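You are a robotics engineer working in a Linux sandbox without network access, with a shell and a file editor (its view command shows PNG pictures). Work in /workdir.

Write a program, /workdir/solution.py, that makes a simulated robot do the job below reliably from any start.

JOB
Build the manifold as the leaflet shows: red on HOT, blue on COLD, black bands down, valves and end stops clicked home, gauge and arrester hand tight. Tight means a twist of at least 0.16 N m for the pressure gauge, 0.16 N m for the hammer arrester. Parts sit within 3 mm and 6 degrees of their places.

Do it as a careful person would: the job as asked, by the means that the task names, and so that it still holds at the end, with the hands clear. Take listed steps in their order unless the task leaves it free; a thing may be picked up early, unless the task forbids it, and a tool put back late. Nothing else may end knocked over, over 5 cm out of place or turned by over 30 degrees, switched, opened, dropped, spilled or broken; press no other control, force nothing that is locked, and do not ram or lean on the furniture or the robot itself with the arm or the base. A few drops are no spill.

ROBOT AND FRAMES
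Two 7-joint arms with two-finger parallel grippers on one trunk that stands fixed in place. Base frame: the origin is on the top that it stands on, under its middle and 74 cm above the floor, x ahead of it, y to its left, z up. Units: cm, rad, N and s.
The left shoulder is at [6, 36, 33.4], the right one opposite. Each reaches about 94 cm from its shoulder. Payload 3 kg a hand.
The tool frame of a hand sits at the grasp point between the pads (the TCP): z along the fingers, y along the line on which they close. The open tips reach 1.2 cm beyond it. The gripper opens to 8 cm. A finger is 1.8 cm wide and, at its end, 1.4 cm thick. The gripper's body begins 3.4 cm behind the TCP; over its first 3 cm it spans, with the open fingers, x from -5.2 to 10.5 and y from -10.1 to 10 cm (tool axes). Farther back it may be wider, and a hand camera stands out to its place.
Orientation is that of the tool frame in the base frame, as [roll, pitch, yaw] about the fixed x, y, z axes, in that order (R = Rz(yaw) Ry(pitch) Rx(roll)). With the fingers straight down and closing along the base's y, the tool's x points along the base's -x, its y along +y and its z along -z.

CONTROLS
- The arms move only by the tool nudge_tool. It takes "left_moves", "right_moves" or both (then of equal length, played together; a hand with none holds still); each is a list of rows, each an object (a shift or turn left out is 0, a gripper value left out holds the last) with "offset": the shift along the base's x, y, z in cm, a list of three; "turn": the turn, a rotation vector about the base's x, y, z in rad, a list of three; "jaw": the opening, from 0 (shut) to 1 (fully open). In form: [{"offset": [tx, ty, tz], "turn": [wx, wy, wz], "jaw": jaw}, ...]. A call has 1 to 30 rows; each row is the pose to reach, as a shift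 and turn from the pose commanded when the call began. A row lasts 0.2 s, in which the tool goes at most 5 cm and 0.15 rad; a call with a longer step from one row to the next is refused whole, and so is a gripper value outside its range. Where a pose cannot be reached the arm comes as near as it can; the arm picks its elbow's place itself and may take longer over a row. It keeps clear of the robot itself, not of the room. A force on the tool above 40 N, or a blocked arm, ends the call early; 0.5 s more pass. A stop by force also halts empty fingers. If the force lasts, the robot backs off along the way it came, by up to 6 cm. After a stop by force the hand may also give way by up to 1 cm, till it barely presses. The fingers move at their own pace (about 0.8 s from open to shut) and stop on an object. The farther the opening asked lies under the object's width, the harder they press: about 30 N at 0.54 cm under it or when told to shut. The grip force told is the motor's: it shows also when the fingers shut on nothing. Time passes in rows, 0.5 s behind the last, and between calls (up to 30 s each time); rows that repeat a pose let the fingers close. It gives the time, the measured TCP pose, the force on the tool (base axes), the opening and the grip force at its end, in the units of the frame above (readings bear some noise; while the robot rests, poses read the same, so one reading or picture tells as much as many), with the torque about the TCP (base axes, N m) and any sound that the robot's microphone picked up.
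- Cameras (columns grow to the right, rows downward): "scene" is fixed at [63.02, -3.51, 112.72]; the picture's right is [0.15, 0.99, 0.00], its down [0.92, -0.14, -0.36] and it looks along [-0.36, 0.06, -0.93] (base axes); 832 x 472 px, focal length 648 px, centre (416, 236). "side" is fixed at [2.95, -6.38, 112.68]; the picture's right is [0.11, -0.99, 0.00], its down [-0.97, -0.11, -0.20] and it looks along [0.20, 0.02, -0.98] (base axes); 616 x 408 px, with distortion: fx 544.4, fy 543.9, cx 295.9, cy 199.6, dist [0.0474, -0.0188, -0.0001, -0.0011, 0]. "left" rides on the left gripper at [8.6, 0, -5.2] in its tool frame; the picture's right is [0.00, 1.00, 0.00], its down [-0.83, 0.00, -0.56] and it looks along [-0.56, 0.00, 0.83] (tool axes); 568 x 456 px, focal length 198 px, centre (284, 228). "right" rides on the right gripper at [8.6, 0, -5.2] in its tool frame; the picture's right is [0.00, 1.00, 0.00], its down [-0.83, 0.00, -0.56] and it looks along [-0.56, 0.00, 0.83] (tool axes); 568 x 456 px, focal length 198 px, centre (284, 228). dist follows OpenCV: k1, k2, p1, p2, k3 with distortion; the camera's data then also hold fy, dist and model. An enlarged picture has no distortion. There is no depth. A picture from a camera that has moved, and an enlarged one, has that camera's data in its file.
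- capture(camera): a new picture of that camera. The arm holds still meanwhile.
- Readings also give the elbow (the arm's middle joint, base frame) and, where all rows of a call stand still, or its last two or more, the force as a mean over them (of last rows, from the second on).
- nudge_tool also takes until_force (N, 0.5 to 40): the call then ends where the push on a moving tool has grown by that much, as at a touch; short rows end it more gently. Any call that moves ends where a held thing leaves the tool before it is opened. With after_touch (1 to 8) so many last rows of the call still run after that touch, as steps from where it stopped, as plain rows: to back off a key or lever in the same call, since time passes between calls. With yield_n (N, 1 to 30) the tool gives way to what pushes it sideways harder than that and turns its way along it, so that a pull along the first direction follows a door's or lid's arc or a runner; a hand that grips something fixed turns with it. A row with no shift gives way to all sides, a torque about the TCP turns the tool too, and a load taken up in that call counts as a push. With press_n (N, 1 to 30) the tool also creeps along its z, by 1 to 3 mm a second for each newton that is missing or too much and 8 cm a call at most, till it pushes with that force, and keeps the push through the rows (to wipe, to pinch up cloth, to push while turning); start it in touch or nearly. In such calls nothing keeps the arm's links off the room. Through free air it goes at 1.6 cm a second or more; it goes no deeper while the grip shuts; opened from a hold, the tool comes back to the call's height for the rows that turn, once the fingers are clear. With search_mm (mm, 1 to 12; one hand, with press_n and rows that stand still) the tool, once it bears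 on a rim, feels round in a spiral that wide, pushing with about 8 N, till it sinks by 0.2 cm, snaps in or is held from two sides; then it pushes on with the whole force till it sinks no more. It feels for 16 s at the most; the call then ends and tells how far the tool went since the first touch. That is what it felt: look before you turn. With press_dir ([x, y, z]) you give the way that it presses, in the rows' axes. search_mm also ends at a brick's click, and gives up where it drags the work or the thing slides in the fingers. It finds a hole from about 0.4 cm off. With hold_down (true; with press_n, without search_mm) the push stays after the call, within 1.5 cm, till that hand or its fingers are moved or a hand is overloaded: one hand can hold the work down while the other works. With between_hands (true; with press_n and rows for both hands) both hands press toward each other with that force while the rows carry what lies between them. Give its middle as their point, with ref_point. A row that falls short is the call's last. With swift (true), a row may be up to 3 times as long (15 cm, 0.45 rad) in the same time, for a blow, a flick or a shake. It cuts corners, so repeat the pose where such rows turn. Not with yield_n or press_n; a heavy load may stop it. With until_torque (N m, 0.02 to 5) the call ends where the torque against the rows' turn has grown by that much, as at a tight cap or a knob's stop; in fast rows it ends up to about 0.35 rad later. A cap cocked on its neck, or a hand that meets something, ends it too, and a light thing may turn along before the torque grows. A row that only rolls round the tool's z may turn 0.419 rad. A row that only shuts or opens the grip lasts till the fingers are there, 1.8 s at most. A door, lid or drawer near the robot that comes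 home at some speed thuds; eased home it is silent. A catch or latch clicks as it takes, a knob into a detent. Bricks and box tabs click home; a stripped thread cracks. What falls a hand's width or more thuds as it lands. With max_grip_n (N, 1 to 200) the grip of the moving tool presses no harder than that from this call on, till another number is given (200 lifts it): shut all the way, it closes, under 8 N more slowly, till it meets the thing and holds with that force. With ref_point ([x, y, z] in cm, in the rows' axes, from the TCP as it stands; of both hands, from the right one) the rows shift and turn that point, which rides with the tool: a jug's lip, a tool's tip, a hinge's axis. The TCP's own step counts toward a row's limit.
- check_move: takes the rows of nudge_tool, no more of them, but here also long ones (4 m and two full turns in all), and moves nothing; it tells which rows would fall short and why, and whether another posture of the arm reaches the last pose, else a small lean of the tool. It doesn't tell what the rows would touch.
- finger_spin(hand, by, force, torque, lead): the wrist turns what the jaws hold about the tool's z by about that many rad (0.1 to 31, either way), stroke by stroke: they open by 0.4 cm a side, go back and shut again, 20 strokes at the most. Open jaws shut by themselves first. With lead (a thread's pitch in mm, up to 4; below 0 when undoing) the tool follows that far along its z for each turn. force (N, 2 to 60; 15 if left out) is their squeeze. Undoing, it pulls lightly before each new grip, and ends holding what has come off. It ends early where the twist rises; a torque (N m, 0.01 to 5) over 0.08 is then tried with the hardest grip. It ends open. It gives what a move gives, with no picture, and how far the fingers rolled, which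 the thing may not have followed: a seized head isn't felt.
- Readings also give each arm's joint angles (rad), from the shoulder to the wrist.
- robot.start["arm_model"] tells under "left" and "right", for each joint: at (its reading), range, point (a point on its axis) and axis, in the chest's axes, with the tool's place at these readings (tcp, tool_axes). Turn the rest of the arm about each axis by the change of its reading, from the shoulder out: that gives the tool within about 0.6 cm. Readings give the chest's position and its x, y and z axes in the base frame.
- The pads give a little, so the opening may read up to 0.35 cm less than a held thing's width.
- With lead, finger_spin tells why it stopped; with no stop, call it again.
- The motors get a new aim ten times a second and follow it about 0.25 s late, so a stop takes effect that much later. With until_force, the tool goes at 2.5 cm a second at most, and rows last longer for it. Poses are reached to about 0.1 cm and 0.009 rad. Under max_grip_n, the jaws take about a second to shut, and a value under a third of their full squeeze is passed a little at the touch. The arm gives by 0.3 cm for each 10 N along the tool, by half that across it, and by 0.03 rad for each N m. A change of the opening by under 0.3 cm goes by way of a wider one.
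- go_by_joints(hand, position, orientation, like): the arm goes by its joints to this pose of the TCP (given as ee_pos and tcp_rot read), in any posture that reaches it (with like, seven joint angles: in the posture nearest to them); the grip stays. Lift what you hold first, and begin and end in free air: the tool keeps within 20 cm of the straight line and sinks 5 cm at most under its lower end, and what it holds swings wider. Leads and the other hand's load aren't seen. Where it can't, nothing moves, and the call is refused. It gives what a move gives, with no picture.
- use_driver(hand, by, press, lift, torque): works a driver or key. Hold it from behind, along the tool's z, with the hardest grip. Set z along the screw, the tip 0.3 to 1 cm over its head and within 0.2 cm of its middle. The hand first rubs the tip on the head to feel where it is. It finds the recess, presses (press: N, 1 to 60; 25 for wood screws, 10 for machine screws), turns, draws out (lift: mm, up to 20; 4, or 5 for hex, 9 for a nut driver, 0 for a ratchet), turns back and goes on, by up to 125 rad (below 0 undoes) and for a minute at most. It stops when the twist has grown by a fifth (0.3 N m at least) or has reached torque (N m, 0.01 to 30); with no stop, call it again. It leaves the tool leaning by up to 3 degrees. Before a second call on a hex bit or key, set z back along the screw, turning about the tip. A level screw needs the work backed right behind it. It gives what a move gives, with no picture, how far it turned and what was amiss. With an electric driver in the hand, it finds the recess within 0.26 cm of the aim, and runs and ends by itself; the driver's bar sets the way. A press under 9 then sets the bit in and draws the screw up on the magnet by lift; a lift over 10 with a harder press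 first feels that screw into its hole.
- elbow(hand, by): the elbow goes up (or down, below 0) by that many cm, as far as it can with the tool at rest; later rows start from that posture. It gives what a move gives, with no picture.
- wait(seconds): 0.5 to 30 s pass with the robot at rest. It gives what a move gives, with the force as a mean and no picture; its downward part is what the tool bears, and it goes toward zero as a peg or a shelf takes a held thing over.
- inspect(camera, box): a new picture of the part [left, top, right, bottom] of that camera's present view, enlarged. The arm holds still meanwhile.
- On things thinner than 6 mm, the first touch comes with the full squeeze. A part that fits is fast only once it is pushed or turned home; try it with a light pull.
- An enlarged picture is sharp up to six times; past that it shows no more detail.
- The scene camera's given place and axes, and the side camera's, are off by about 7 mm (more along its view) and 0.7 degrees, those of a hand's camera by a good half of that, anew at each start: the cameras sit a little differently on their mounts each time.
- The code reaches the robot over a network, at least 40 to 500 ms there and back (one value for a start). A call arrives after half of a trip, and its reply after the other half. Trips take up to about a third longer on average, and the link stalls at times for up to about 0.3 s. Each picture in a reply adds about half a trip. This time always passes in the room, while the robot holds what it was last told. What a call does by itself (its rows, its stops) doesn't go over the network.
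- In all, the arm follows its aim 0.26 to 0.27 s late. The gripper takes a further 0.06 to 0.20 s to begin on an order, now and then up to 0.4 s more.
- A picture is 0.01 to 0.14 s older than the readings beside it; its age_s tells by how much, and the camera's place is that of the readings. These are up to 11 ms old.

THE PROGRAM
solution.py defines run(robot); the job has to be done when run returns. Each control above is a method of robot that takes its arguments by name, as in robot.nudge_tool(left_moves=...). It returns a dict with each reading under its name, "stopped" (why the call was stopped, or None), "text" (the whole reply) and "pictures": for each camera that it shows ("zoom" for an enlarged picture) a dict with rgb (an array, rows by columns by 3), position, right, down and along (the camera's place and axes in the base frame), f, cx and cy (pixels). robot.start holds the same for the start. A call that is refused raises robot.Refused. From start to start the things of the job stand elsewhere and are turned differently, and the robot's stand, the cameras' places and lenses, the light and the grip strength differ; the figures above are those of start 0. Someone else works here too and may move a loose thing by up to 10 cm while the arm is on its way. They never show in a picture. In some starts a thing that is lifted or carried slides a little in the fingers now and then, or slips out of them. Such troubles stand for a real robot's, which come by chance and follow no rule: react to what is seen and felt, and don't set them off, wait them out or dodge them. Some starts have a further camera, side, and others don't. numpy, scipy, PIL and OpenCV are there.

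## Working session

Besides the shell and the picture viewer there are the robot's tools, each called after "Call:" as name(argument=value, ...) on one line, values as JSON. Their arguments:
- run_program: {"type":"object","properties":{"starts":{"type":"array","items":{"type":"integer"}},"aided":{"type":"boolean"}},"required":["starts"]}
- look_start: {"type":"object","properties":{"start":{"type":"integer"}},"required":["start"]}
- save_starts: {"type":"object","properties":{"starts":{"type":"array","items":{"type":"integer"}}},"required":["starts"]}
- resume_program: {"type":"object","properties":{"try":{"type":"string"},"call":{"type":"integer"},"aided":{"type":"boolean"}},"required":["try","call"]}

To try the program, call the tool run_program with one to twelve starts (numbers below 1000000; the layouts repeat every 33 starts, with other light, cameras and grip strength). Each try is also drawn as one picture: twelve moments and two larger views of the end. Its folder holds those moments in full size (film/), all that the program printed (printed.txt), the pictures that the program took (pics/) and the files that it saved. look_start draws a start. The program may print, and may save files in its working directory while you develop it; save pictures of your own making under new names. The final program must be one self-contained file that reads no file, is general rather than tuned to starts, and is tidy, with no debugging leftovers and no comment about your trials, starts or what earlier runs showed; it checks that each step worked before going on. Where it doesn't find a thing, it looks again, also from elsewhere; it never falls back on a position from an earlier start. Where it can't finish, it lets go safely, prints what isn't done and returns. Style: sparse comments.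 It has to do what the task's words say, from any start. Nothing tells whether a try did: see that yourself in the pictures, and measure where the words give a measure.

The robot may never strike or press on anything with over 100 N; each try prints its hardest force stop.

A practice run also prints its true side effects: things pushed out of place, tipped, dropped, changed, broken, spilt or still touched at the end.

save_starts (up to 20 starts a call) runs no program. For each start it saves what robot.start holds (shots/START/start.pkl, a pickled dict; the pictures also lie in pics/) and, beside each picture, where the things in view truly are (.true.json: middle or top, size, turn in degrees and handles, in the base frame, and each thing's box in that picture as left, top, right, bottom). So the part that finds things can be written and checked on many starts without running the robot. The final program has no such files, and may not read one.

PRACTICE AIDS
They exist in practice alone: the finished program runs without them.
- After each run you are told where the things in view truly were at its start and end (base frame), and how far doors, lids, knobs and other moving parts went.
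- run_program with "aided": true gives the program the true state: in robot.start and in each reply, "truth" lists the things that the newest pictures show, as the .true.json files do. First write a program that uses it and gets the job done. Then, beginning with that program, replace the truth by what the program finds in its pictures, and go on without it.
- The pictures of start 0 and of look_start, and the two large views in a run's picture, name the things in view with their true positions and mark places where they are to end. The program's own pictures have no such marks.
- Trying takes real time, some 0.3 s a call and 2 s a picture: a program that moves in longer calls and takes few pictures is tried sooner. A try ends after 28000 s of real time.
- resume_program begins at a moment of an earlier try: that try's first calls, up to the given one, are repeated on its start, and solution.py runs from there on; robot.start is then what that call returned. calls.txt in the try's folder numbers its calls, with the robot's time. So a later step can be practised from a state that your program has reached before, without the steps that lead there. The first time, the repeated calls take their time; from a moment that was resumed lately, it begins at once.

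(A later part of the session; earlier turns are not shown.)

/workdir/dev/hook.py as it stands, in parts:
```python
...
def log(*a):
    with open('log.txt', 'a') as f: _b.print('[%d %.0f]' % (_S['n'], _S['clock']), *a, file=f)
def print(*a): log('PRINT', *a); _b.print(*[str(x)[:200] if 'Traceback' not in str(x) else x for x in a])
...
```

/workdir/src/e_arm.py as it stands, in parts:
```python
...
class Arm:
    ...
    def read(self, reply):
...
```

```bash
cd /workdir; for s in 19 20 7 14 6 9 13; do echo "== $s"; grep -n -E "track|SEARCH|stopped|heard|PRINT|tight|caught" runs/037_start$s/log.txt | cut -c1-170 | head -24; done
```

```text
== 19
13:[114 212]   stopped: stopped in row 3 (left hand): the held thing left the tool; the commanded pose is now the measured one
18:[144 256]   caught True 27.63,12.80,7.52 F -4.83,-0.01,2.15 0.61,-1.77,-9.76
20:[156 455]   stopped: the twist at the wrist rose to the torque asked for
21:[167 472]   tight True 26.94,13.66,11.22 -0.02,0.01,0.00,0.13,0.18,0.18,0.19,0.23,0.20,0.27,0.25,0.04
26:[187 503]   track -0.59,0.96,0.00 0.0114
29:[205 532]   caught True 36.47,13.68,7.40 F -4.72,-1.15,2.48 0.79,-0.73,-8.47
31:[209 659]   stopped: the twist at the wrist rose to the torque asked for
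32:[223 679]   tight True 36.46,13.96,14.09 0.16,0.16,0.18,0.17,0.23,0.21,0.19,0.22,0.21,0.25,0.25,0.00
33:[238 699]   track 0.04,0.21,0.00 0.0200
38:[255 726]   track -0.04,-0.03,0.00 0.0213
44:[300 800]   track 0.08,0.07,0.00 0.0230
58:[398 951]   track 0.04,-0.06,0.00 0.0208
71:[512 1133]   track -0.00,0.08,-0.00 0.0252
119:[793 1580]   stopped: stopped in row 3 (right hand): the held thing left the tool; the commanded pose is now the measured one
132:[903 1758]   stopped: stopped in row 3 (right hand): the held thing left the tool; the commanded pose is now the measured one
146:[978 1877] PRINT The manifold is built.
== 20
22:[132 221]   SEARCH 27.69,12.78,7.99 1.67,-1.63,1.52
23:[145 256]   caught True 26.72,13.31,7.25 F -4.81,5.40,3.10 -1.55,1.66,-5.37
25:[153 464]   stopped: the twist at the wrist rose to the torque asked for
26:[168 486]   tight True 26.38,13.89,11.04 0.17,0.17,0.17,0.24,0.19,0.21,0.21,0.23,0.22,0.26,0.32,0.00
31:[188 515]   track -0.77,1.29,-0.00 0.0336
34:[206 540]   caught True 35.92,14.00,7.44 F -4.92,-1.03,2.78 -0.16,-0.88,-10.23
36:[211 692]   stopped: the twist at the wrist rose to the torque asked for
37:[228 714]   tight True 35.90,14.42,14.10 0.14,0.20,0.24,0.13,0.23,0.20,0.21,0.27,0.21,0.32,0.30,0.00
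38:[243 732]   track 0.05,0.28,0.00 0.0475
67:[445 1013]   stopped: stopped in row 5 (left hand): the held thing left the tool; the commanded pose is now the measured one
68:[445 1013] PRINT valve 2 on COLD: the valve slipped out of the fingers
72:[476 1055] PRINT valve 2 on COLD: the valve slipped out of the fingers
81:[550 1160]   stopped: stopped in row 2 (left hand): the force on the tool passed its limit at 40 N (the readings are from after the stop); the commanded pose is now th
160:[1081 1912] PRINT end stop 3 on COLD: the end stop is not where it was
175:[1149 2011] PRINT The manifold is built.
== 7
14:[114 212]   stopped: stopped in row 3 (left hand): the held thing left the tool; the commanded pose is now the measured one
19:[126 228]   SEARCH 27.68,12.82,7.98 0.74,-2.37,1.84
20:[127 233]   stopped: stopped in row 11 (left hand): it sank and bears again, or is held from two sides; the commanded pose is now the measured one
21:[139 250]   caught True 27.39,12.92,7.48 F -4.64,-0.08,4.37 0.90,-2.69,-9.28
23:[146 442]   stopped: the twist at the wrist rose to the torque asked for
24:[158 460]   tight True 27.18,13.02,11.04 0.01,0.00,0.14,0.13,0.15,0.18,0.21,0.20,0.17,0.25,0.24,-0.02
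28:[179 494]   track -0.31,0.33,-0.00 0.0120
31:[196 520]   caught True 36.75,13.11,7.50 F -2.60,-0.38,3.58 1.87,-4.43,-7.40
33:[213 539]   track 0.01,0.13,0.00 0.0183
37:[230 565]   caught True 36.67,13.20,7.62 F -2.89,-4.82,0.45 1.20,-4.02,-6.37
38:[235 718]   stopped: the twist at the wrist rose to the torque asked for
39:[245 732]   tight True 36.69,13.36,14.37 0.04,0.05,0.03,-0.02,0.19,0.19,0.21,0.20,0.23,0.24,0.27,0.00
40:[261 754]   track 0.00,0.10,0.00 0.0223
44:[272 773]   stopped: stopped in row 3 (left hand): the held thing left the tool; the commanded pose is now the measured one
46:[279 783]   track -0.06,0.01,0.00 0.0224
51:[316 840] PRINT valve 2 on HOT: the valve slipped out of the fingers
71:[443 1047]   stopped: stopped in row 2 (left hand): the held thing left the tool; the commanded pose is now the measured one
86:[577 1250]   track 0.00,0.05,0.00 0.0244
100:[649 1364]   SEARCH 37.03,-0.75,13.63 -0.74,-0.80,2.45
101:[650 1367]   stopped: stopped in row 11 (right hand): it sank and bears again, or is held from two sides; the commanded pose is now the measured one
142:[923 1782]   stopped: stopped in row 3 (right hand): the held thing left the tool; the commanded pose is now the measured one
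153:[1007 1914]   stopped: stopped in row 3 (right hand): the held thing left the tool; the commanded pose is now the measured one
167:[1087 2042] PRINT The manifold is built.
== 14
20:[150 246]   SEARCH 32.81,12.70,7.99 -1.14,1.06,2.39
21:[151 251]   stopped: stopped in row 11 (left hand): it sank and bears again, or is held from two sides; the commanded pose is now the measured one
22:[156 258]   caught True 32.70,12.75,7.56 F -0.86,0.47,3.22 -1.34,-5.95,-5.47
24:[160 424]   stopped: the twist at the wrist rose to the torque asked for
25:[178 448]   tight True 32.66,12.79,11.20 0.13,0.20,0.14,0.17,0.20,0.25,0.23,0.22,0.18,0.26,0.26,-0.03
30:[198 474]   track -0.03,0.03,-0.00 0.0050
33:[208 487]   SEARCH 42.22,12.78,7.99 -0.04,0.64,1.41
34:[209 490]   stopped: stopped in row 11 (left hand): it sank and bears again, or is held from two sides; the commanded pose is now the measured one
35:[221 506]   caught True 42.21,12.46,7.38 F -4.25,-0.06,2.03 1.13,2.35,-7.25
37:[226 671]   stopped: the twist at the wrist rose to the torque asked for
38:[246 697]   tight True 42.24,12.90,14.11 0.22,0.15,0.16,0.18,0.25,0.19,0.23,0.30,0.21,0.29,0.25,-0.01
39:[261 712]   track -0.02,0.09,0.00 0.0072
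64:[461 981]   stopped: stopped in row 3 (left hand): the held thing left the tool; the commanded pose is now the measured one
115:[821 1457]   stopped: stopped in row 3 (left hand): the held thing left the tool; the commanded pose is now the measured one
129:[935 1614]   stopped: stopped in row 15 (right hand): the force on the tool passed its limit at 40 N (the readings are from after the stop); the commanded pose is now
130:[937 1615]   stopped: stopped in row 3 (right hand): the held thing left the tool; the commanded pose is now the measured one
151:[1056 1776] PRINT The manifold is built.
== 6
14:[145 274]   stopped: stopped in row 3 (left hand): the held thing left the tool; the commanded pose is now the measured one
18:[159 292]   SEARCH 27.71,12.77,8.00 0.98,-1.86,1.65
19:[160 297]   stopped: stopped in row 11 (left hand): it sank and bears again, or is held from two sides; the commanded pose is now the measured one
20:[166 306]   caught True 27.55,12.69,7.50 F -1.21,0.44,3.11 -1.54,1.99,-8.50
22:[176 488]   stopped: the twist at the wrist rose to the torque asked for
23:[187 504]   tight True 27.68,12.93,10.87 0.00,-0.01,0.00,0.12,0.16,0.12,0.16,0.18,0.23,0.24,0.24,0.02
26:[207 534]   track -0.07,0.12,0.00 -0.0001
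29:[221 555]   caught False 37.24,12.86,7.43 F -0.44,1.63,1.89 -0.10,-0.11,-0.69
30:[227 565]   caught False 37.24,12.88,7.44 F -0.26,0.59,2.48 -0.33,0.33,-0.19
31:[233 574]   caught True 37.25,12.90,7.43 F -0.71,0.70,2.51 0.80,-0.73,-8.98
33:[238 751]   stopped: the twist at the wrist rose to the torque asked for
34:[260 782]   tight True 37.24,12.86,14.34 0.23,0.24,0.21,0.26,0.21,0.23,0.23,0.22,0.23,0.24,0.26,-0.02
35:[274 796]   track -0.02,-0.08,-0.00 -0.0012
50:[372 945] PRINT valve 3 on HOT: the valve slipped out of the fingers
56:[447 1050]   track 0.07,-0.06,0.00 -0.0005
57:[447 1050]   track -0.02,0.04,0.00 -0.0010
63:[464 1076]   track -0.07,-0.00,0.00 -0.0009
68:[504 1136] PRINT valve 2 on COLD: the valve slipped out of the fingers
71:[532 1175]   stopped: stopped in row 3 (left hand): the held thing left the tool; the commanded pose is now the measured one
77:[574 1238]   stopped: stopped in row 3 (left hand): the held thing left the tool; the commanded pose is now the measured one
81:[623 1312]   track 0.05,0.07,0.00 0.0021
102:[722 1466]   SEARCH 37.19,-8.33,13.53 0.73,-0.68,1.91
128:[884 1722]   stopped: stopped in row 5 (right hand): the held thing left the tool; the commanded pose is now the measured one
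129:[884 1722] PRINT end stop 1 on HOT: the end stop slipped out of the fingers
== 9
18:[141 249]   caught True 27.70,12.77,7.49 F -5.89,0.73,2.85 1.15,-0.92,-6.52
20:[146 434]   stopped: the twist at the wrist rose to the torque asked for
21:[161 455]   tight True 27.65,13.05,11.48 0.15,0.17,0.13,0.22,0.25,0.19,0.27,0.20,0.22,0.24,0.25,0.02
24:[181 492]   track -0.09,0.22,0.00 -0.0035
27:[191 506]   SEARCH 37.35,12.92,7.97 0.55,-1.54,1.22
28:[192 512]   stopped: stopped in row 11 (left hand): it sank and bears again, or is held from two sides; the commanded pose is now the measured one
29:[198 522]   caught True 37.32,13.09,7.58 F -0.18,0.08,2.25 -0.61,-0.76,-9.96
31:[207 705]   stopped: the twist at the wrist rose to the torque asked for
32:[225 730]   tight True 37.24,13.06,14.41 0.17,0.15,0.14,0.22,0.21,0.23,0.17,0.27,0.22,0.25,0.29,0.00
37:[256 776]   track 0.03,0.04,0.00 -0.0023
42:[287 827]   stopped: stopped in row 3 (left hand): the held thing left the tool; the commanded pose is now the measured one
44:[294 837]   track -0.04,-0.02,0.00 -0.0011
49:[332 900]   track 0.04,-0.02,0.00 0.0000
53:[371 952]   track 0.04,-0.05,0.00 -0.0001
149:[995 1926] PRINT The manifold is built.
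== 13
38:[166 270]   caught True 27.68,12.71,7.55 F -4.03,-0.29,4.19 1.45,-1.21,-6.47
40:[171 420]   stopped: the twist at the wrist rose to the torque asked for
41:[191 448]   tight True 27.70,12.79,11.53 0.13,0.21,0.25,0.22,0.22,0.20,0.18,0.27,0.16,0.27,0.25,0.00
55:[251 547]   track -0.76,0.89,0.00 -0.0043
58:[261 562]   SEARCH 36.60,13.71,8.40 0.09,0.37,1.33
61:[273 594]   SEARCH 36.61,13.69,8.42 0.67,0.00,1.41
67:[301 651]   track 0.76,-0.84,0.00 0.0002
74:[337 717]   caught True 37.28,12.92,7.85 F 0.51,-0.55,3.48 0.94,1.21,-9.71
76:[356 742]   track -0.04,-0.01,0.00 0.0020
80:[369 761]   caught True 37.21,12.89,7.69 F -0.65,-0.27,0.51 1.04,-1.60,-5.85
81:[373 896]   stopped: the twist at the wrist rose to the torque asked for
82:[400 935]   tight True 37.24,12.89,14.41 0.13,0.18,0.14,0.17,0.11,0.20,0.25,0.23,0.19,0.30,0.28,0.02
92:[479 1055]   track -0.03,0.04,0.00 0.0013
106:[569 1196]   stopped: stopped in row 3 (left hand): the held thing left the tool; the commanded pose is now the measured one
140:[796 1553]   SEARCH 37.26,-8.41,13.46 -0.22,-1.02,2.51
141:[797 1556]   stopped: stopped in row 11 (right hand): it sank and bears again, or is held from two sides; the commanded pose is now the measured one
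205:[1217 2204] PRINT The manifold is built.
```

```bash
cd /workdir; ls runs/037_start19; sed -n 140,170p runs/037_start19/calls.txt | cut -c1-150; sed -n 74,90p runs/037_start20/log.txt | cut -c1-250; sed -n 122,134p runs/037_start14/log.txt | cut -c1-250; grep -n -B8 -A3 "40 N" runs/037_start10/log.txt | cut -c1-220
```

```text
calls.txt
film
film.png
log.txt
pics
printed.txt
solution.py
views.pkl
140 249.9 s nudge_tool
141 251.4 s nudge_tool
142 252.8 s nudge_tool
143 254.2 s nudge_tool
144 255.7 s nudge_tool
145 257.1 s nudge_tool
146 258.6 s nudge_tool
147 260.0 s nudge_tool
148 261.4 s nudge_tool
149 262.8 s nudge_tool
150 264.2 s nudge_tool
151 265.7 s nudge_tool
152 267.1 s nudge_tool
153 311.0 s finger_spin
154 358.9 s finger_spin
155 402.2 s finger_spin
156 454.9 s finger_spin
157 456.0 s nudge_tool
158 457.9 s nudge_tool
159 459.4 s nudge_tool
160 460.8 s nudge_tool
161 462.2 s nudge_tool
162 463.7 s nudge_tool
163 465.1 s nudge_tool
164 467.3 s nudge_tool
165 468.7 s nudge_tool
166 470.1 s nudge_tool
167 472.5 s nudge_tool
168 473.9 s nudge_tool
169 475.6 s nudge_tool
170 478.4 s nudge_tool
[495 1084] GRASP left bval(22.57,32.51,0.90 m0.79) y-0.09 l0.75 cost 3.1 open 3.7
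[505 1098]   held bval(-3.77,0.00,4.22 ax 0.67,-0.00,-0.74 m0.95) w 2.34
[510 1106]   joints left 0.28,0.43,0.89,2.10,-0.41,1.54,0.06 26.96,-0.44,17.65 y-1.37 l0.73 roll 0.46
[512 1106]   hold v66 True d -0.04,0.00,0.09 -0.01,0.31,-0.01 m0.98 y-1.37 l0.73
[520 1118]   touch 27.03,-0.32,9.16 F -1.72,-1.12,-0.06
[538 1142]   insert valve 2 on COLD True -0.02,-0.02,-0.08
[541 1146] GRASP left bval(23.98,25.01,0.90 m0.81) y-0.87 l0.45 cost 5.2 open 3.7
[550 1160]   stopped: stopped in row 2 (left hand): the force on the tool passed its limit at 40 N (the readings are from after the stop); the commanded pose is now the mea
[550 1160]   held bval(-2.46,-0.00,5.01 ax 0.44,0.00,-0.90 m0.88) w 2.29
[555 1168]   joints left 0.24,0.40,0.87,2.11,-0.18,1.22,0.41 27.39,-7.02,17.43 y-0.84 l0.45 roll 1.04
[557 1168]   hold v70 True d 0.01,0.01,0.07 -1.25,0.19,2.50 m0.77 y-0.84 l0.45
[565 1180]   touch 27.35,-7.35,9.33 F 1.47,0.72,0.13
[580 1200]   insert valve 3 on COLD True -0.02,-0.00,0.17
[585 1207]   joints left 0.26,-0.55,0.85,2.58,0.48,1.01,0.76 23.03,-0.43,27.96 y-0.00 l0.00 roll 1.92
[595 1225]   joints left 0.29,-0.45,0.86,2.64,0.45,0.87,0.79 22.96,-0.39,24.08 y0.00 l0.00 roll 1.92
[596 1225] inspect v73 valve 1 on COLD True d 0.01,-0.02,0.10 r 0.76,0.53,0.55 m0.79 | T -0.05,0.02,0.13 y-87 t1
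[596 1225] inspect v73 valve 2 on COLD True d -0.00,0.00,0.01 r -0.35,0.15,-2.85 m0.78 | T -0.01,0.01,0.03 y-91 t0
[886 1546]   insert end stop 2 on HOT True 0.02,0.10,0.18
[889 1549] GRASP right end(29.31,-32.90,0.90 m0.82) y0.44 l0.45 cost 1.8 open 3.5
[899 1565]   held end(-0.82,-0.00,1.59 ax 0.44,0.00,-0.90 m0.98) w 2.19
[905 1572]   hold v99 True d -0.13,-0.00,0.05 0.00,-2.29,0.00 m1.00 y0.76 l0.46
[927 1600]   insert end stop 3 on HOT True 0.15,0.23,-0.02
[930 1603] GRASP right end(16.05,-13.58,0.00 m0.85) y1.48 l0.45 cost 2.2 open 3.5
[932 1609]   joints right 0.14,-0.03,1.10,2.81,-0.11,0.79,-0.14 16.44,-10.18,9.33 y1.48 l0.45 roll -0.54
[935 1614]   stopped: stopped in row 15 (right hand): the force on the tool passed its limit at 40 N (the readings are from after the stop); the commanded pose is now the m
[937 1615]   stopped: stopped in row 3 (right hand): the held thing left the tool; the commanded pose is now the measured one
[938 1617]   held end(-0.41,0.00,1.47 ax 0.44,0.00,-0.90 m0.97) w 2.23
[943 1624]   joints right 0.22,0.28,0.94,2.08,-0.50,1.33,-0.39 32.58,5.95,23.18 y1.80 l0.46 roll -0.06
[944 1624]   hold v102 True d -0.14,-0.00,0.08 0.00,-2.21,0.00 m1.00 y1.80 l0.46
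[964 1650]   insert end stop 1 on COLD True -0.09,0.24,-0.16
244-[1292 2122] GRASP right end(27.63,-1.49,17.80 m0.83) y1.83 l0.01 cost 0.0 open 3.5
245-[1294 2126]   joints right 0.18,-0.52,0.83,2.59,0.44,0.96,-1.15 27.46,-1.48,27.55 y1.83 l0.01 roll 0.02
246-[1295 2126] PRINT end stop 2 on COLD: the end stop is not where it was
247-[1307 2136] inspect v163 end stop 2 on COLD False d -0.21,0.09,-0.27 r 1.06,1.28,-0.00 m0.99 | T -0.03,-0.08,0.00 y99 t0
248-[1308 2136] GRASP right end(27.39,-1.31,17.58 m0.99) y1.83 l-0.02 cost 0.0 open 3.5
249-[1317 2149]   held end(-0.06,0.00,1.77 ax 0.00,-0.00,-1.00 m0.86) w 2.24
250-[1330 2166]   press_home False -2.08,-0.70,23.56 -0.10,0.10,-0.48
251-[1331 2168] set_down
252:[1335 2177]   stopped: stopped in row 8 (right hand): the force on the tool passed its limit at 40 N (the readings are from after the stop); the commanded pose is now the me
253-[1335 2177] PRINT end stop 2 on COLD: the end stop slipped out of the fingers
254-[1348 2192]   joints right -0.79,0.25,0.81,2.09,-0.23,0.89,-2.28 62.92,-36.04,23.99 y2.44 l-0.00 roll 1.65
255-[1349 2192] search 58.91,-32.10,2.00 14 views 166 3 [0, 0, 0, 0, 0] missing ['end stop 2 on COLD']
```

```bash
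cd /workdir; cat runs/037_start14/printed.txt | tail -5 | cut -c1-300; head -3 runs/037_start14/log.txt | cut -c1-200;  sed -n 930,938p runs/037_start14/calls.txt; python3 dev/rv.py 037_start14 2 1 100 101; ls runs/037_start14/film
```

```text
The manifold is built.
[42 67] board 37.50,-1.48,0.00 -0.0010 0.09,-0.00,-0.62,0.33,0.02,-0.02 0.16,-0.30,0.36,-0.35,-0.01,-0.11
[81 118]   unwind right 0.16,-0.51,-0.41,2.24,-0.21,1.38,-0.15
[82 120]    -> -0.36,-0.46,0.01,2.25,0.00,1.35,-0.34
930 1604.7 s check_move
931 1607.0 s nudge_tool
932 1608.9 s nudge_tool
933 1609.0 s inspect
934 1610.1 s nudge_tool
935 1613.6 s nudge_tool
936 1613.7 s inspect
937 1615.4 s nudge_tool
938 1616.7 s nudge_tool
00_0s.png
01_41s.png
02_88s.png
03_128s.png
04_203s.png
05_333s.png
06_624s.png
07_873s.png
08_1077s.png
09_1261s.png
10_1553s.png
11_1777s.png
```

View /workdir/v/a.png

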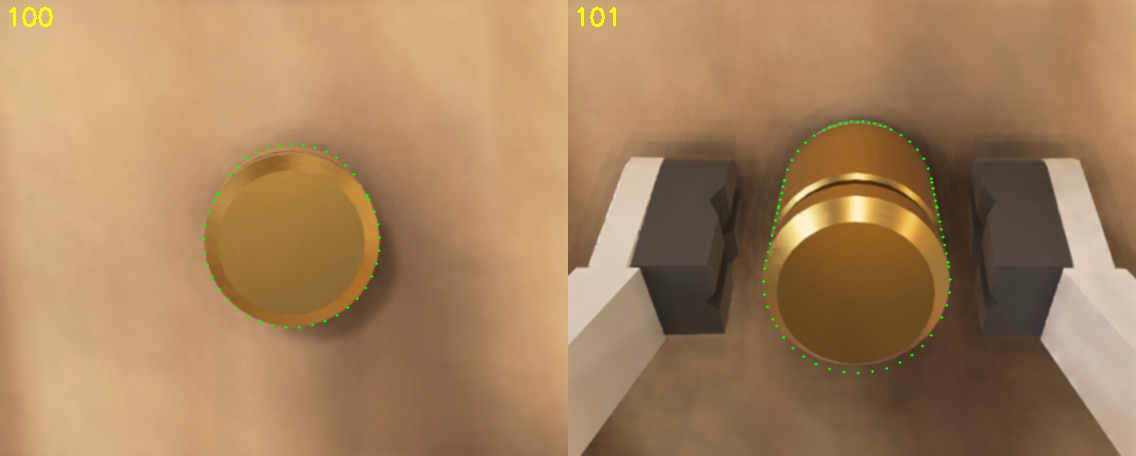

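```bash
cd /workdir; python3 - <<'EOF'
import re,glob,numpy as np,collections
np.set_printoptions(precision=2,suppress=True,linewidth=170)
D=collections.defaultdict(list)
for r in sorted(glob.glob('runs/037_start*')+glob.glob('runs/033_start*')):
    try: L=open(r+'/log.txt').read()
    except: continue
    for m in re.finditer(r'inspect v(\d+) (\w+)(.*?) (True|False) d (\S+) r (\S+) m(\S+)(?: \| T (\S+) y(\S+) t(\d+))?',L):
        d=np.array(m[5].split(','),float); rr=np.array(m[6].split(','),float)
        T=np.array(m[8].split(','),float) if m[8] else np.full(3,np.nan)
        D[m[2]].append(np.r_[np.hypot(*d[:2]),d[2],np.hypot(*rr[:2]),abs(rr[2]),float(m[7]),np.hypot(*T[:2]),T[2],float(m[10] or 'nan')])
        if (m[2]=='valve' and abs(rr[2])>3.5) or np.hypot(*d[:2])>.22 or abs(d[2])>.25 or np.hypot(*rr[:2])>4 or np.hypot(*T[:2])>.22: print(r[5:],m[0][8:])
for k,v in D.items():
    print(k,len(v),'cols: dxy dz tilt yaw match Txy Tz Ttilt'); print(np.nanquantile(v,[.05,.5,.9,.98],axis=0))
EOF
```

```text
033_start1 v63 valve 2 on COLD True d 0.00,0.01,0.04 r -0.25,0.30,5.67 m0.74 | T -0.08,0.04,0.03 y-89 t0
033_start1 v113 end stop 3 on COLD True d 0.31,0.31,-0.05 r -0.93,0.75,-0.01 m0.81 | T 0.35,0.42,0.00 y43 t5
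033_start12 v29 gauge on COLD False d -0.02,0.03,0.58 r 0.46,-0.77,-0.00 m0.95
033_start12 v53 valve 3 on HOT True d -0.05,-0.05,-0.05 r 1.38,-1.51,-9.21 m0.81 | T -0.15,0.02,0.03 y-98 t2
033_start12 v118 end stop 3 on COLD True d -0.02,0.24,0.14 r -0.45,0.36,0.00 m0.91 | T 0.03,0.11,0.00 y-43 t0
033_start18 v39 arrester on HOT False d 0.02,0.01,0.54 r 0.18,0.10,0.00 m0.76
033_start2 v80 riser 3 on HOT False d 0.18,-0.16,0.43 r 0.39,1.21,0.00 m0.83 | T 0.15,-0.13,0.05 y-49 t1
033_start2 v123 end stop 2 on HOT False d -0.35,0.10,0.44 r 0.41,-0.02,-0.00 m0.77
033_start3 v29 gauge on COLD False d -0.01,0.00,0.48 r 0.05,0.25,-0.00 m0.97
033_start4 v123 end stop 2 on HOT True d -0.05,-0.08,0.30 r -0.19,-0.32,0.00 m0.74 | T 0.03,-0.08,0.10 y-24 t0
033_start5 v63 valve 2 on COLD True d 0.02,0.00,-0.08 r 0.36,0.57,7.70 m0.79 | T -0.01,-0.00,0.03 y-90 t0
033_start5 v92 riser 3 on COLD True d 0.03,-0.01,0.32 r -0.44,0.23,0.00 m0.91 | T 0.02,0.09,0.05 y-56 t1
033_start6 v48 valve 1 on HOT True d 0.02,-0.01,-0.03 r -0.01,0.22,-4.85 m0.81 | T 0.02,0.07,0.02 y-95 t0
033_start6 v92 riser 2 on COLD True d -0.04,-0.03,0.26 r -0.62,-1.15,0.00 m0.98 | T -0.03,0.12,0.05 y-41 t1
033_start7 v50 arrester on HOT False d -0.13,0.01,0.51 r 0.05,0.75,0.00 m0.72
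033_start7 v107 valve 2 on COLD False d -0.11,-1.10,0.03 r 0.60,0.34,-1.90 m0.84 | T -0.15,-1.06,0.03 y-92 t1
033_start7 v124 valve 3 on COLD False d -0.23,-1.02,0.01 r 0.33,0.02,4.53 m0.91 | T -0.28,-1.06,0.03 y-89 t0
033_start7 v141 valve 3 on COLD False d -0.22,-1.09,0.45 r 1.53,2.07,-1.48 m0.80
037_start10 v33 arrester on HOT False d -0.04,-0.03,0.37 r -0.17,-0.36,0.00 m0.75
037_start10 v126 end stop 1 on COLD True d 0.16,-0.01,0.28 r 0.41,-0.19,-0.00 m0.92 | T 0.14,0.02,0.10 y103 t0
037_start10 v126 end stop 2 on COLD False d 0.14,0.15,0.83 r 0.48,0.50,-0.00 m0.75 | T -0.03,-0.08,0.00 y99 t0
037_start10 v163 end stop 2 on COLD False d -0.21,0.09,-0.27 r 1.06,1.28,-0.00 m0.99 | T -0.03,-0.08,0.00 y99 t0
037_start13 v49 arrester on HOT False d 0.13,0.06,0.59 r 0.61,-1.89,-0.00 m0.88
037_start13 v135 end stop 1 on HOT True d -0.05,-0.04,0.31 r 0.71,0.23,0.00 m0.82 | T -0.02,-0.07,0.10 y-77 t0
037_start18 v48 gauge on COLD False d -0.05,0.02,0.53 r 0.19,-0.26,0.00 m0.99
037_start21 v63 valve 2 on COLD True d -0.02,-0.00,0.06 r 0.60,-0.17,4.01 m0.81 | T 0.00,-0.02,0.13 y-91 t1
037_start6 v76 valve 3 on COLD True d -0.02,-0.00,0.00 r -0.10,-0.69,3.86 m0.74 | T -0.07,-0.02,0.03 y-87 t0
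037_start6 v88 riser 3 on HOT True d -0.13,-0.12,-0.06 r 0.40,-0.34,-0.00 m0.89 | T -0.17,-0.14,0.05 y-47 t1
037_start7 v33 arrester on HOT False d 0.11,0.07,0.50 r 0.83,-2.42,-0.00 m0.82
037_start7 v118 end stop 3 on COLD True d -0.08,0.20,-0.13 r -0.23,0.21,-0.00 m0.92 | T -0.06,0.23,0.00 y105 t1
037_start8 v33 arrester on HOT True d 0.23,0.04,-0.01 r 0.58,-4.01,0.00 m0.79
037_start8 v50 valve 1 on HOT True d -0.01,-0.02,-0.05 r 0.23,-0.05,6.34 m0.79 | T -0.09,-0.07,0.03 y-83 t0
037_start8 v50 valve 2 on HOT True d 0.02,0.01,0.07 r -0.77,0.21,11.33 m0.79 | T 0.01,-0.07,0.13 y-78 t1
037_start8 v57 valve 2 on HOT True d 0.01,0.01,0.11 r -0.23,0.14,8.84 m0.81 | T 0.00,-0.07,0.13 y-79 t0
037_start8 v62 valve 2 on HOT True d 0.02,0.01,0.03 r -0.41,0.69,8.83 m0.83 | T 0.04,-0.09,0.13 y-81 t1
037_start8 v67 valve 2 on HOT True d 0.02,-0.01,0.06 r -0.11,0.53,8.70 m0.84 | T -0.00,-0.07,0.13 y-81 t0
037_start8 v131 end stop 2 on COLD True d 0.23,0.02,-0.01 r -1.24,1.35,0.00 m0.87 | T 0.18,-0.02,0.00 y-12 t1
gauge 29 cols: dxy dz tilt yaw match Txy Tz Ttilt
[[ 0.   -0.07  0.17  0.    0.92   nan   nan   nan]
 [ 0.02 -0.03  0.37  0.    0.98   nan   nan   nan]
 [ 0.04  0.11  1.14  0.    1.     nan   nan   nan]
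 [ 0.05  0.55  1.53  0.    1.     nan   nan   nan]]
arrester 30 cols: dxy dz tilt yaw match Txy Tz Ttilt
[[ 0.02 -0.04  0.2   0.    0.74   nan   nan   nan]
 [ 0.04  0.01  0.55  0.    0.82   nan   nan   nan]
 [ 0.14  0.5   2.52  0.    0.93   nan   nan   nan]
 [ 0.2   0.56  3.54  0.    0.96   nan   nan   nan]]
valve 156 cols: dxy dz tilt yaw match Txy Tz Ttilt
[[ 0.01 -0.05  0.13  0.1   0.71  0.01  0.02  0.  ]
 [ 0.02  0.02  0.58  0.94  0.79  0.05  0.03  0.  ]
 [ 0.04  0.1   1.2   3.07  0.83  0.1   0.13  1.  ]
 [ 0.08  0.15  1.92  8.82  0.85  0.14  0.13  1.  ]]
riser 137 cols: dxy dz tilt yaw match Txy Tz Ttilt
[[ 0.03 -0.07  0.18  0.    0.85  0.02  0.05  0.  ]
 [ 0.08  0.03  0.61  0.    0.96  0.08  0.05  0.  ]
 [ 0.14  0.13  1.18  0.    0.99  0.14  0.15  1.  ]
 [ 0.18  0.2   1.48  0.    1.    0.18  0.15  1.  ]]
end 135 cols: dxy dz tilt yaw match Txy Tz Ttilt
[[ 0.02 -0.18  0.16  0.    0.78  0.03  0.    0.  ]
 [ 0.09 -0.08  0.6   0.    0.92  0.09  0.    0.  ]
 [ 0.15  0.03  1.03  0.    0.97  0.17  0.1   1.  ]
 [ 0.23  0.3   1.65  0.    0.98  0.21  0.1   1.  ]]
numpy/lib/_nanfunctions_impl.py:1617: RuntimeWarning: All-NaN slice encountered
  return fnb._ureduce(a,
```

```bash
cd /workdir; sed -n 1,260p src/c_*.py
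```

```text
# ---------------------------------------------------------------- the parts


class Shape:
    """A stack of cylinders (from, to, radius, side colour, end colour) along z, measured from the foot."""

    def __init__(self, name, *stack, sunk=0.0):
        self.name, self.stack, self.sunk = name, np.array(stack, float), sunk
        self.length, self.radius = self.stack[:, 1].max(), self.stack[:, 2].max()

    def cast(self, origins, rays):
        """How far each ray goes till it meets the shape, and the colour there (WOOD where it passes by)."""
        low, high, r, side, end = self.stack.T
        origins, rays = np.broadcast_arrays(origins, rays + 1e-9)
        flat = (rays[:, :2] ** 2).sum(1, keepdims=True)
        nearest = -(rays[:, :2] * origins[:, :2]).sum(1, keepdims=True) / flat
        square = r ** 2 - ((origins[:, :2] + nearest * rays[:, :2]) ** 2).sum(1, keepdims=True)
        half = np.sqrt(np.maximum(square, 0) / flat)
        ends = (np.stack([low, high])[:, None] - origins[:, 2:]) / rays[:, 2:]
        enter = np.maximum(nearest - half, ends.min(0))
        enter[(square < 0) | (enter > np.minimum(nearest + half, ends.max(0)))] = np.inf
        collet = (end == BORE) & ((nearest + half - ends.min(0)) * np.abs(rays[:, 2:]) < 0.24)
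        colour = np.where(nearest - half > ends.min(0), side, np.where(collet, WHITE, end))[np.arange(len(rays)), enter.argmin(1)]
        return enter.min(1), np.where(np.isinf(enter.min(1)), WOOD, colour).astype(int)

    @cached_property
    def looks(self):
        """Seen from each of TILTS: points spread over the shape and around it, their colours, and its area."""
        step, reach = 0.08, np.hypot(self.length / 2, self.radius) + 0.6
        grid = plane((-reach, -self.radius - 0.6), (reach, self.radius + 0.6), step, 20.0)
        points, colours, areas = [], [], []
        for tilt in TILTS:
            R = turn([0, tilt, 0])
            origins = grid.reshape(-1, 3) @ R.T
            depth, colour = self.cast(origins + UP * self.length / 2, -R[:, 2])
            gap, nearest = ndi.distance_transform_edt(np.isinf(depth).reshape(grid.shape[:2]), step, return_indices=True)
            nearest = np.ravel_multi_index(nearest, gap.shape).ravel()
            picks = np.r_[spread(gap == 0, INSIDE), spread((gap > 0.2) & (gap < 0.55), AROUND)]
            points.append(origins[picks] - depth[nearest[picks], None] * R[:, 2])
            colours.append(colour[nearest[picks]])
            areas.append((gap == 0).sum() * step ** 2)
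        return np.float32(points), np.array(colours), np.array(areas)

    @cached_property
    def rims(self):
        """Points along every circle on the shape, and the circles' directions there."""
        circles = {(z, r) for z in self.stack[:, :2].ravel() for low, high, r in self.stack[:, :3] if low <= z <= high}
        spokes = [(z, r, heading(np.linspace(0, 2 * np.pi, int(36 * r), endpoint=False))) for z, r in sorted(circles)]
        return np.concatenate([out * r + UP * z for z, r, out in spokes]), np.cross(UP, np.concatenate([out for _, _, out in spokes]))

    def outline(self, eye):
        """The edges seen from the eye: points, directions across them, and the colours before and behind."""
        points, along = ([a] for a in self.rims)
        for low, high, r in self.stack[:, :3]:
            for side in (-1, 1):
                out = heading(bearing(eye) + side * np.arccos(min(1, r / np.hypot(*eye[:2]))))
                points.append(out * r + np.outer(np.arange(low + 0.1, high, 0.17), UP))
                along.append(np.tile(UP, (len(points[-1]), 1)))
        points, along = np.concatenate(points), np.concatenate(along)
        across = unit(np.cross(points - eye, along))
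        (near, before), (far, behind) = (self.cast(eye, points + shift * across - eye) for shift in (-0.002, 0.002))
        shown = (before != behind) & (np.abs(np.minimum(near, far) - 1) * np.linalg.norm(eye) < 0.4)
        return points[shown], across[shown], before[shown], behind[shown]


def spread(mask, count):
    """Flat indices of so many cells, evenly over the mask."""
    fractions = np.outer(np.arange(60 * count), [0.7548777, 0.5698403]) % 1
    cells = np.ravel_multi_index((fractions * mask.shape).astype(int).T, mask.shape)
    return np.resize(cells[mask.ravel()[cells]], count)


TILTS, INSIDE, AROUND = np.linspace(0, np.pi, 25), 110, 40
THREAD = [(0, 1.1, 0.63, BRASS, BRASS), (1.1, 1.9, 0.93, BRASS, BRASS)]
GAUGE = Shape("gauge", *THREAD, (1.9, 3.35, 0.5, BRASS, BRASS), (3.35, 5.2, 2.47, BLACK, BLACK), (5.2, 5.5, 2.22, BLACK, WHITE),
              sunk=1.9)
ARRESTER = Shape("arrester", *THREAD, (1.9, 2.8, 1.0, COPPER, COPPER), (2.8, 9.05, 1.37, COPPER, COPPER),
                 (9.05, 9.65, 1.11, COPPER, COPPER), (9.65, 9.95, 0.7, COPPER, COPPER), sunk=1.9)
VALVE = Shape("valve", (0, 0.25, 1.2, WHITE, WHITE), (0.25, 2.1, 1.35, BRASS, BRASS), (0.65, 1.52, 1.42, PAINT, PAINT),
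              (2.1, 4.1, 1.32, BRASS, BRASS), (4.1, 5.75, 1.12, BRASS, BRASS), (5.75, 5.98, 1.1, WHITE, WHITE),
              (-0.01, 5.99, 0.66, BORE, BORE))
RISER = Shape("riser", (0, 7.8, 0.45, PAINT, PAINT), (0.13, 7.67, 0.615, PAINT, PAINT), (2.0, 2.48, 0.63, BLACK, BLACK), sunk=1.9)
STOP = Shape("end stop", (0, 0.25, 1.05, WHITE, WHITE), (0.25, 2.3, 1.15, BRASS, BRASS), (2.3, 2.5, 1.05, BRASS, BRASS),
             (-0.01, 1.0, 0.66, BORE, BORE))
THREADED = (GAUGE, ARRESTER)
SHAPES = (*THREADED, VALVE, RISER, STOP)
HANDLE = Shape("handle", (0, 3.0, 0.15, PAINT, PAINT), (0.12, 2.88, 0.29, PAINT, PAINT))
HANDLE_POINTS = np.array(every([2.05, 2.35], np.linspace(-1.35, 1.35, 10), [2.85, 3.1, 3.35])).T


@dataclass(eq=False)
class Part:
    """A shape at its foot p, with axes R: z along it, and for a valve x towards the handle."""
    shape: Shape
    p: np.ndarray
    R: np.ndarray
    colour: int = None
    match: float = 0.0

    def at(self, height):
        return self.p + self.R[:, 2] * height

    @property
    def middle(self):
        return self.at(self.shape.length / 2)

    @property
    def top(self):
        return self.at(self.shape.length)

    @property
    def upright(self):
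        return self.R[2, 2] > 0.97

    @property
    def standing(self):
        return abs(self.R[2, 2]) > 0.97

    def carried(self, p, R):
        """From a tool's frame into the base frame."""
        return replace(self, p=p + R @ self.p, R=R @ self.R)

    def within(self, p, R):
        return self.carried(-p @ R, R.T)

    def tool_for(self, hold):
        """The tool's pose that has the part here, if it is held so."""
        R = self.R @ hold.R.T
        return self.p - R @ hold.p, R

    def shifted(self, by):
        return replace(self, p=self.p + by)

    def reversed(self):
        return replace(self, p=self.top, R=self.R * [1, -1, -1])

    def gaps(self, ground):
        """How far it is over the ground where it comes nearest, and over the lowest ground under it."""
        points = np.concatenate(self.hulls())
        return (points[:, 2] - ground.height(ground.tight, points)).min(), points[:, 2].min() - ground.height(ground.bare, points).min()

    def hulls(self, grow=0.0):
        """Its convex pieces, each as points around it."""
        spokes = heading(np.linspace(0, 2 * np.pi, 16, endpoint=False))
        pieces = [np.r_[spokes * (r + grow) + UP * (low - grow), spokes * (r + grow) + UP * (high + grow)]
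                  for low, high, r in self.shape.stack[:, :3]]
        if self.shape is VALVE:
            pieces.append(box([1.0, -1.5, 2.6], [2.5, 1.5, 3.6], grow))
        return [self.p + piece @ self.R.T for piece in pieces]


# What a pixel that looks like each material (columns) says for a surface of each material (rows).
WORTH = np.float32([[1.0, 0.4, 0.0, 0.0, 0.5, 0.3, -0.8],
                    [0.0, 1.0, 0.2, -0.8, 0.2, 0.0, -0.8],
                    [-0.3, 0.1, 1.0, -0.8, -0.3, 0.0, -0.8],
                    [-0.3, -0.5, -0.8, 1.0, -0.3, 0.0, -0.8],
                    [0.1, -0.3, -0.3, -0.3, 1.0, 0.0, -0.5],
                    [0.0, -0.2, 0.0, 0.0, -0.2, 1.0, -0.6],
                    [-0.2, -0.1, 1.0, 1.0, -0.2, 0.0, -0.8],
                    [0.6, 0.3, 0.0, 0.0, 0.0, 1.0, -0.3],
                    [-0.5, -0.5, -0.5, -0.5, 0.0, 0.0, 1.0]])


class Search:
    """Finds parts by trying poses of their shapes against the colours in several views."""

    def __init__(self, views, known, ground):
        self.views, self.ground, self.maps = views, ground, []
        self.random = np.random.default_rng(0)
        for view in views:
            worth = np.concatenate([np.int8(view.materials(rows) @ WORTH[:WOOD].T * 80) for rows in np.array_split(view.rgb, 12)])
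            worth[view.cover(known)] = 0
            self.maps.append(worth)

    def explain(self, part):
        for view, worth in zip(self.views, self.maps):
            mask = view.cover(part.hulls(0.1))
            worth[mask] = np.minimum(worth[mask], 0)

    def seeds(self, low, high):
        """Places that look like metal or paint, or like the gauge, from all sides."""
        found = []
        images = [np.dstack([m[..., [BRASS, COPPER, PAINT]].max(-1), m[..., [WHITE, BLACK]].max(-1)]).clip(0).view(np.uint8)
                  for m in self.maps]
        for z in (1.5, 2.8, 4.2, 5.8):
            grid = plane(low, high, 0.4, z).astype(np.float32)
            total, count = 0, 0.2
            for view, image in zip(self.views, images):
                uv = view.project(grid)
                seen = (view.shows(uv) * view.trust(grid))[..., None]
                total, count = total + seen * sample(image, uv) / 80, count + seen
            for score, blur in zip(np.moveaxis(total / count, -1, 0), (1.0, 2.5)):
                score = ndi.gaussian_filter(score, blur) - 0.8 * ndi.gaussian_filter(score, 9.0)
                peaks = (score == ndi.maximum_filter(score, 5)) & (score > 0.3)
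                found += zip(score[peaks] / blur, grid[peaks])
        kept = []
        for _, point in sorted(found, key=lambda entry: -entry[0]):
            if all(np.linalg.norm((point - other)[:2]) > 1.5 for other in kept):
                kept.append(point)
        return kept

    def best_views(self, point):
        trust = np.array([v.trust(point) * v.sees(point) for v in self.views])
        return [(k, trust[k], np.linalg.norm(self.views[k].eye - point)) for k in np.argsort(-trust)[:5] if trust[k] > 0.15 * trust.max()]

    def score(self, shape, middles, axes, chosen, only=None):
        """For each pose, how well the pixels agree with the shape (-1 to 1), and the area that it shows."""
        points, colours, areas = shape.looks
        total, area, weights = 0, 0, 1e-6
        for k, trust, distance in chosen:
            view, worth = self.views[k], self.maps[k]
            towards = unit(view.eye - middles)
            tilt = np.rint(np.arccos((towards * axes).sum(1).clip(-1, 1)) / TILTS[1]).astype(int)
            uv = view.project(points[tilt] @ np.float32(frame(axes, towards)).transpose(0, 2, 1) + np.float32(middles)[:, None])
            u, v = view.cells(uv)
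            says = worth[v, u, colours[tilt]] * view.shows(uv) / 80
            counts = (points[tilt, :, 2] > shape.sunk - shape.length / 2) | (says > 0) | (axes[:, 2:] < 0.9)
            counts &= True if only is None else colours[tilt] == only
            inside = (says * counts)[:, :INSIDE].sum(1) / (counts[:, :INSIDE].sum(1) + 1e-6)
            total += trust * (inside - 0.6 * np.maximum(says[:, INSIDE:], 0).mean(1))
            area, weights = area + trust * areas[tilt] * distance ** 2 / ((view.eye - middles) ** 2).sum(1), weights + trust
        return total / weights, area / weights

    def try_shape(self, shape, seed, chosen):
        """The best standing, upside-down or lying pose of the shape near the seed."""
        rng, best = self.random, []
        for rise in {GAUGE: (1, 0.48, 0, -1), ARRESTER: (1, 0), RISER: (1, 0)}.get(shape, (1, 0, -1)):
            flat = np.sqrt(1 - rise ** 2)
            count = 300 if flat else 60
            axes = heading(rng.uniform(0, 7, count)) * flat + UP * rise
            middles = seed + rng.normal(0, 0.4 * shape.radius + 0.2, (count, 3))
            middles += axes * rng.uniform(-0.4, 0.4, (count, 1)) * shape.length
            rest = np.max((shape.length / 2 - shape.stack[:, :2]) * rise + shape.stack[:, 2:3] * flat)
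            middles[:, 2] = rest + rng.choice([0, 0.9, 0.9, 0.9, 2.8], count)
            for step, needed in ((0.4, -0.3), (0.3, 0.0), (0.2, 0.1), (0.12, 0.15), (0.07, 0.2), (0, 1)):
                match, area = self.score(shape, middles, axes, chosen)
                top = np.argsort(-match * area)[:5]
                if match.max() < needed:
                    break
                picks = np.r_[top, np.repeat(top, [16, 8, 5, 3, 3])]
                jitter = rng.normal(0, step, (2, len(picks), 3)) * (np.arange(len(picks)) >= 5)[:, None]
                middles = middles[picks] + jitter[0]
                axes = unit(axes[picks] + jitter[1] * flat * 2 / shape.length)
                middles[:, 2] = middles[:, 2].clip(rest - 0.3, rest + 3.2)
            p, R = middles[top[0]] - axes[top[0]] * shape.length / 2, frame(axes[top[0]], [0.8, 0.6, 0.013])
            best.append(((match[top[0]] + 0.04 * (rise == 1)) * area[top[0]], Part(shape, p, R)))
        return max(best, key=lambda entry: entry[0])[1]

    def merit(self, part):
        chosen = self.best_views(part.middle)
        if not chosen:
            return 0.0
        pose = part.shape, part.middle[None], part.R[None, :, 2], chosen
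        (part.match,), (area,) = self.score(*pose)
        telling = ({VALVE: WHITE, GAUGE: WHITE} if part.upright else {VALVE: PAINT, GAUGE: BRASS, RISER: BLACK}).get(part.shape)
        if part.match < (0.15 if part.shape is STOP else 0.28) or self.score(*pose, only=telling)[0][0] < 0.1:
            return 0.0
        return (part.match - 0.1) * area

    def parts(self, seeds, shapes):
```

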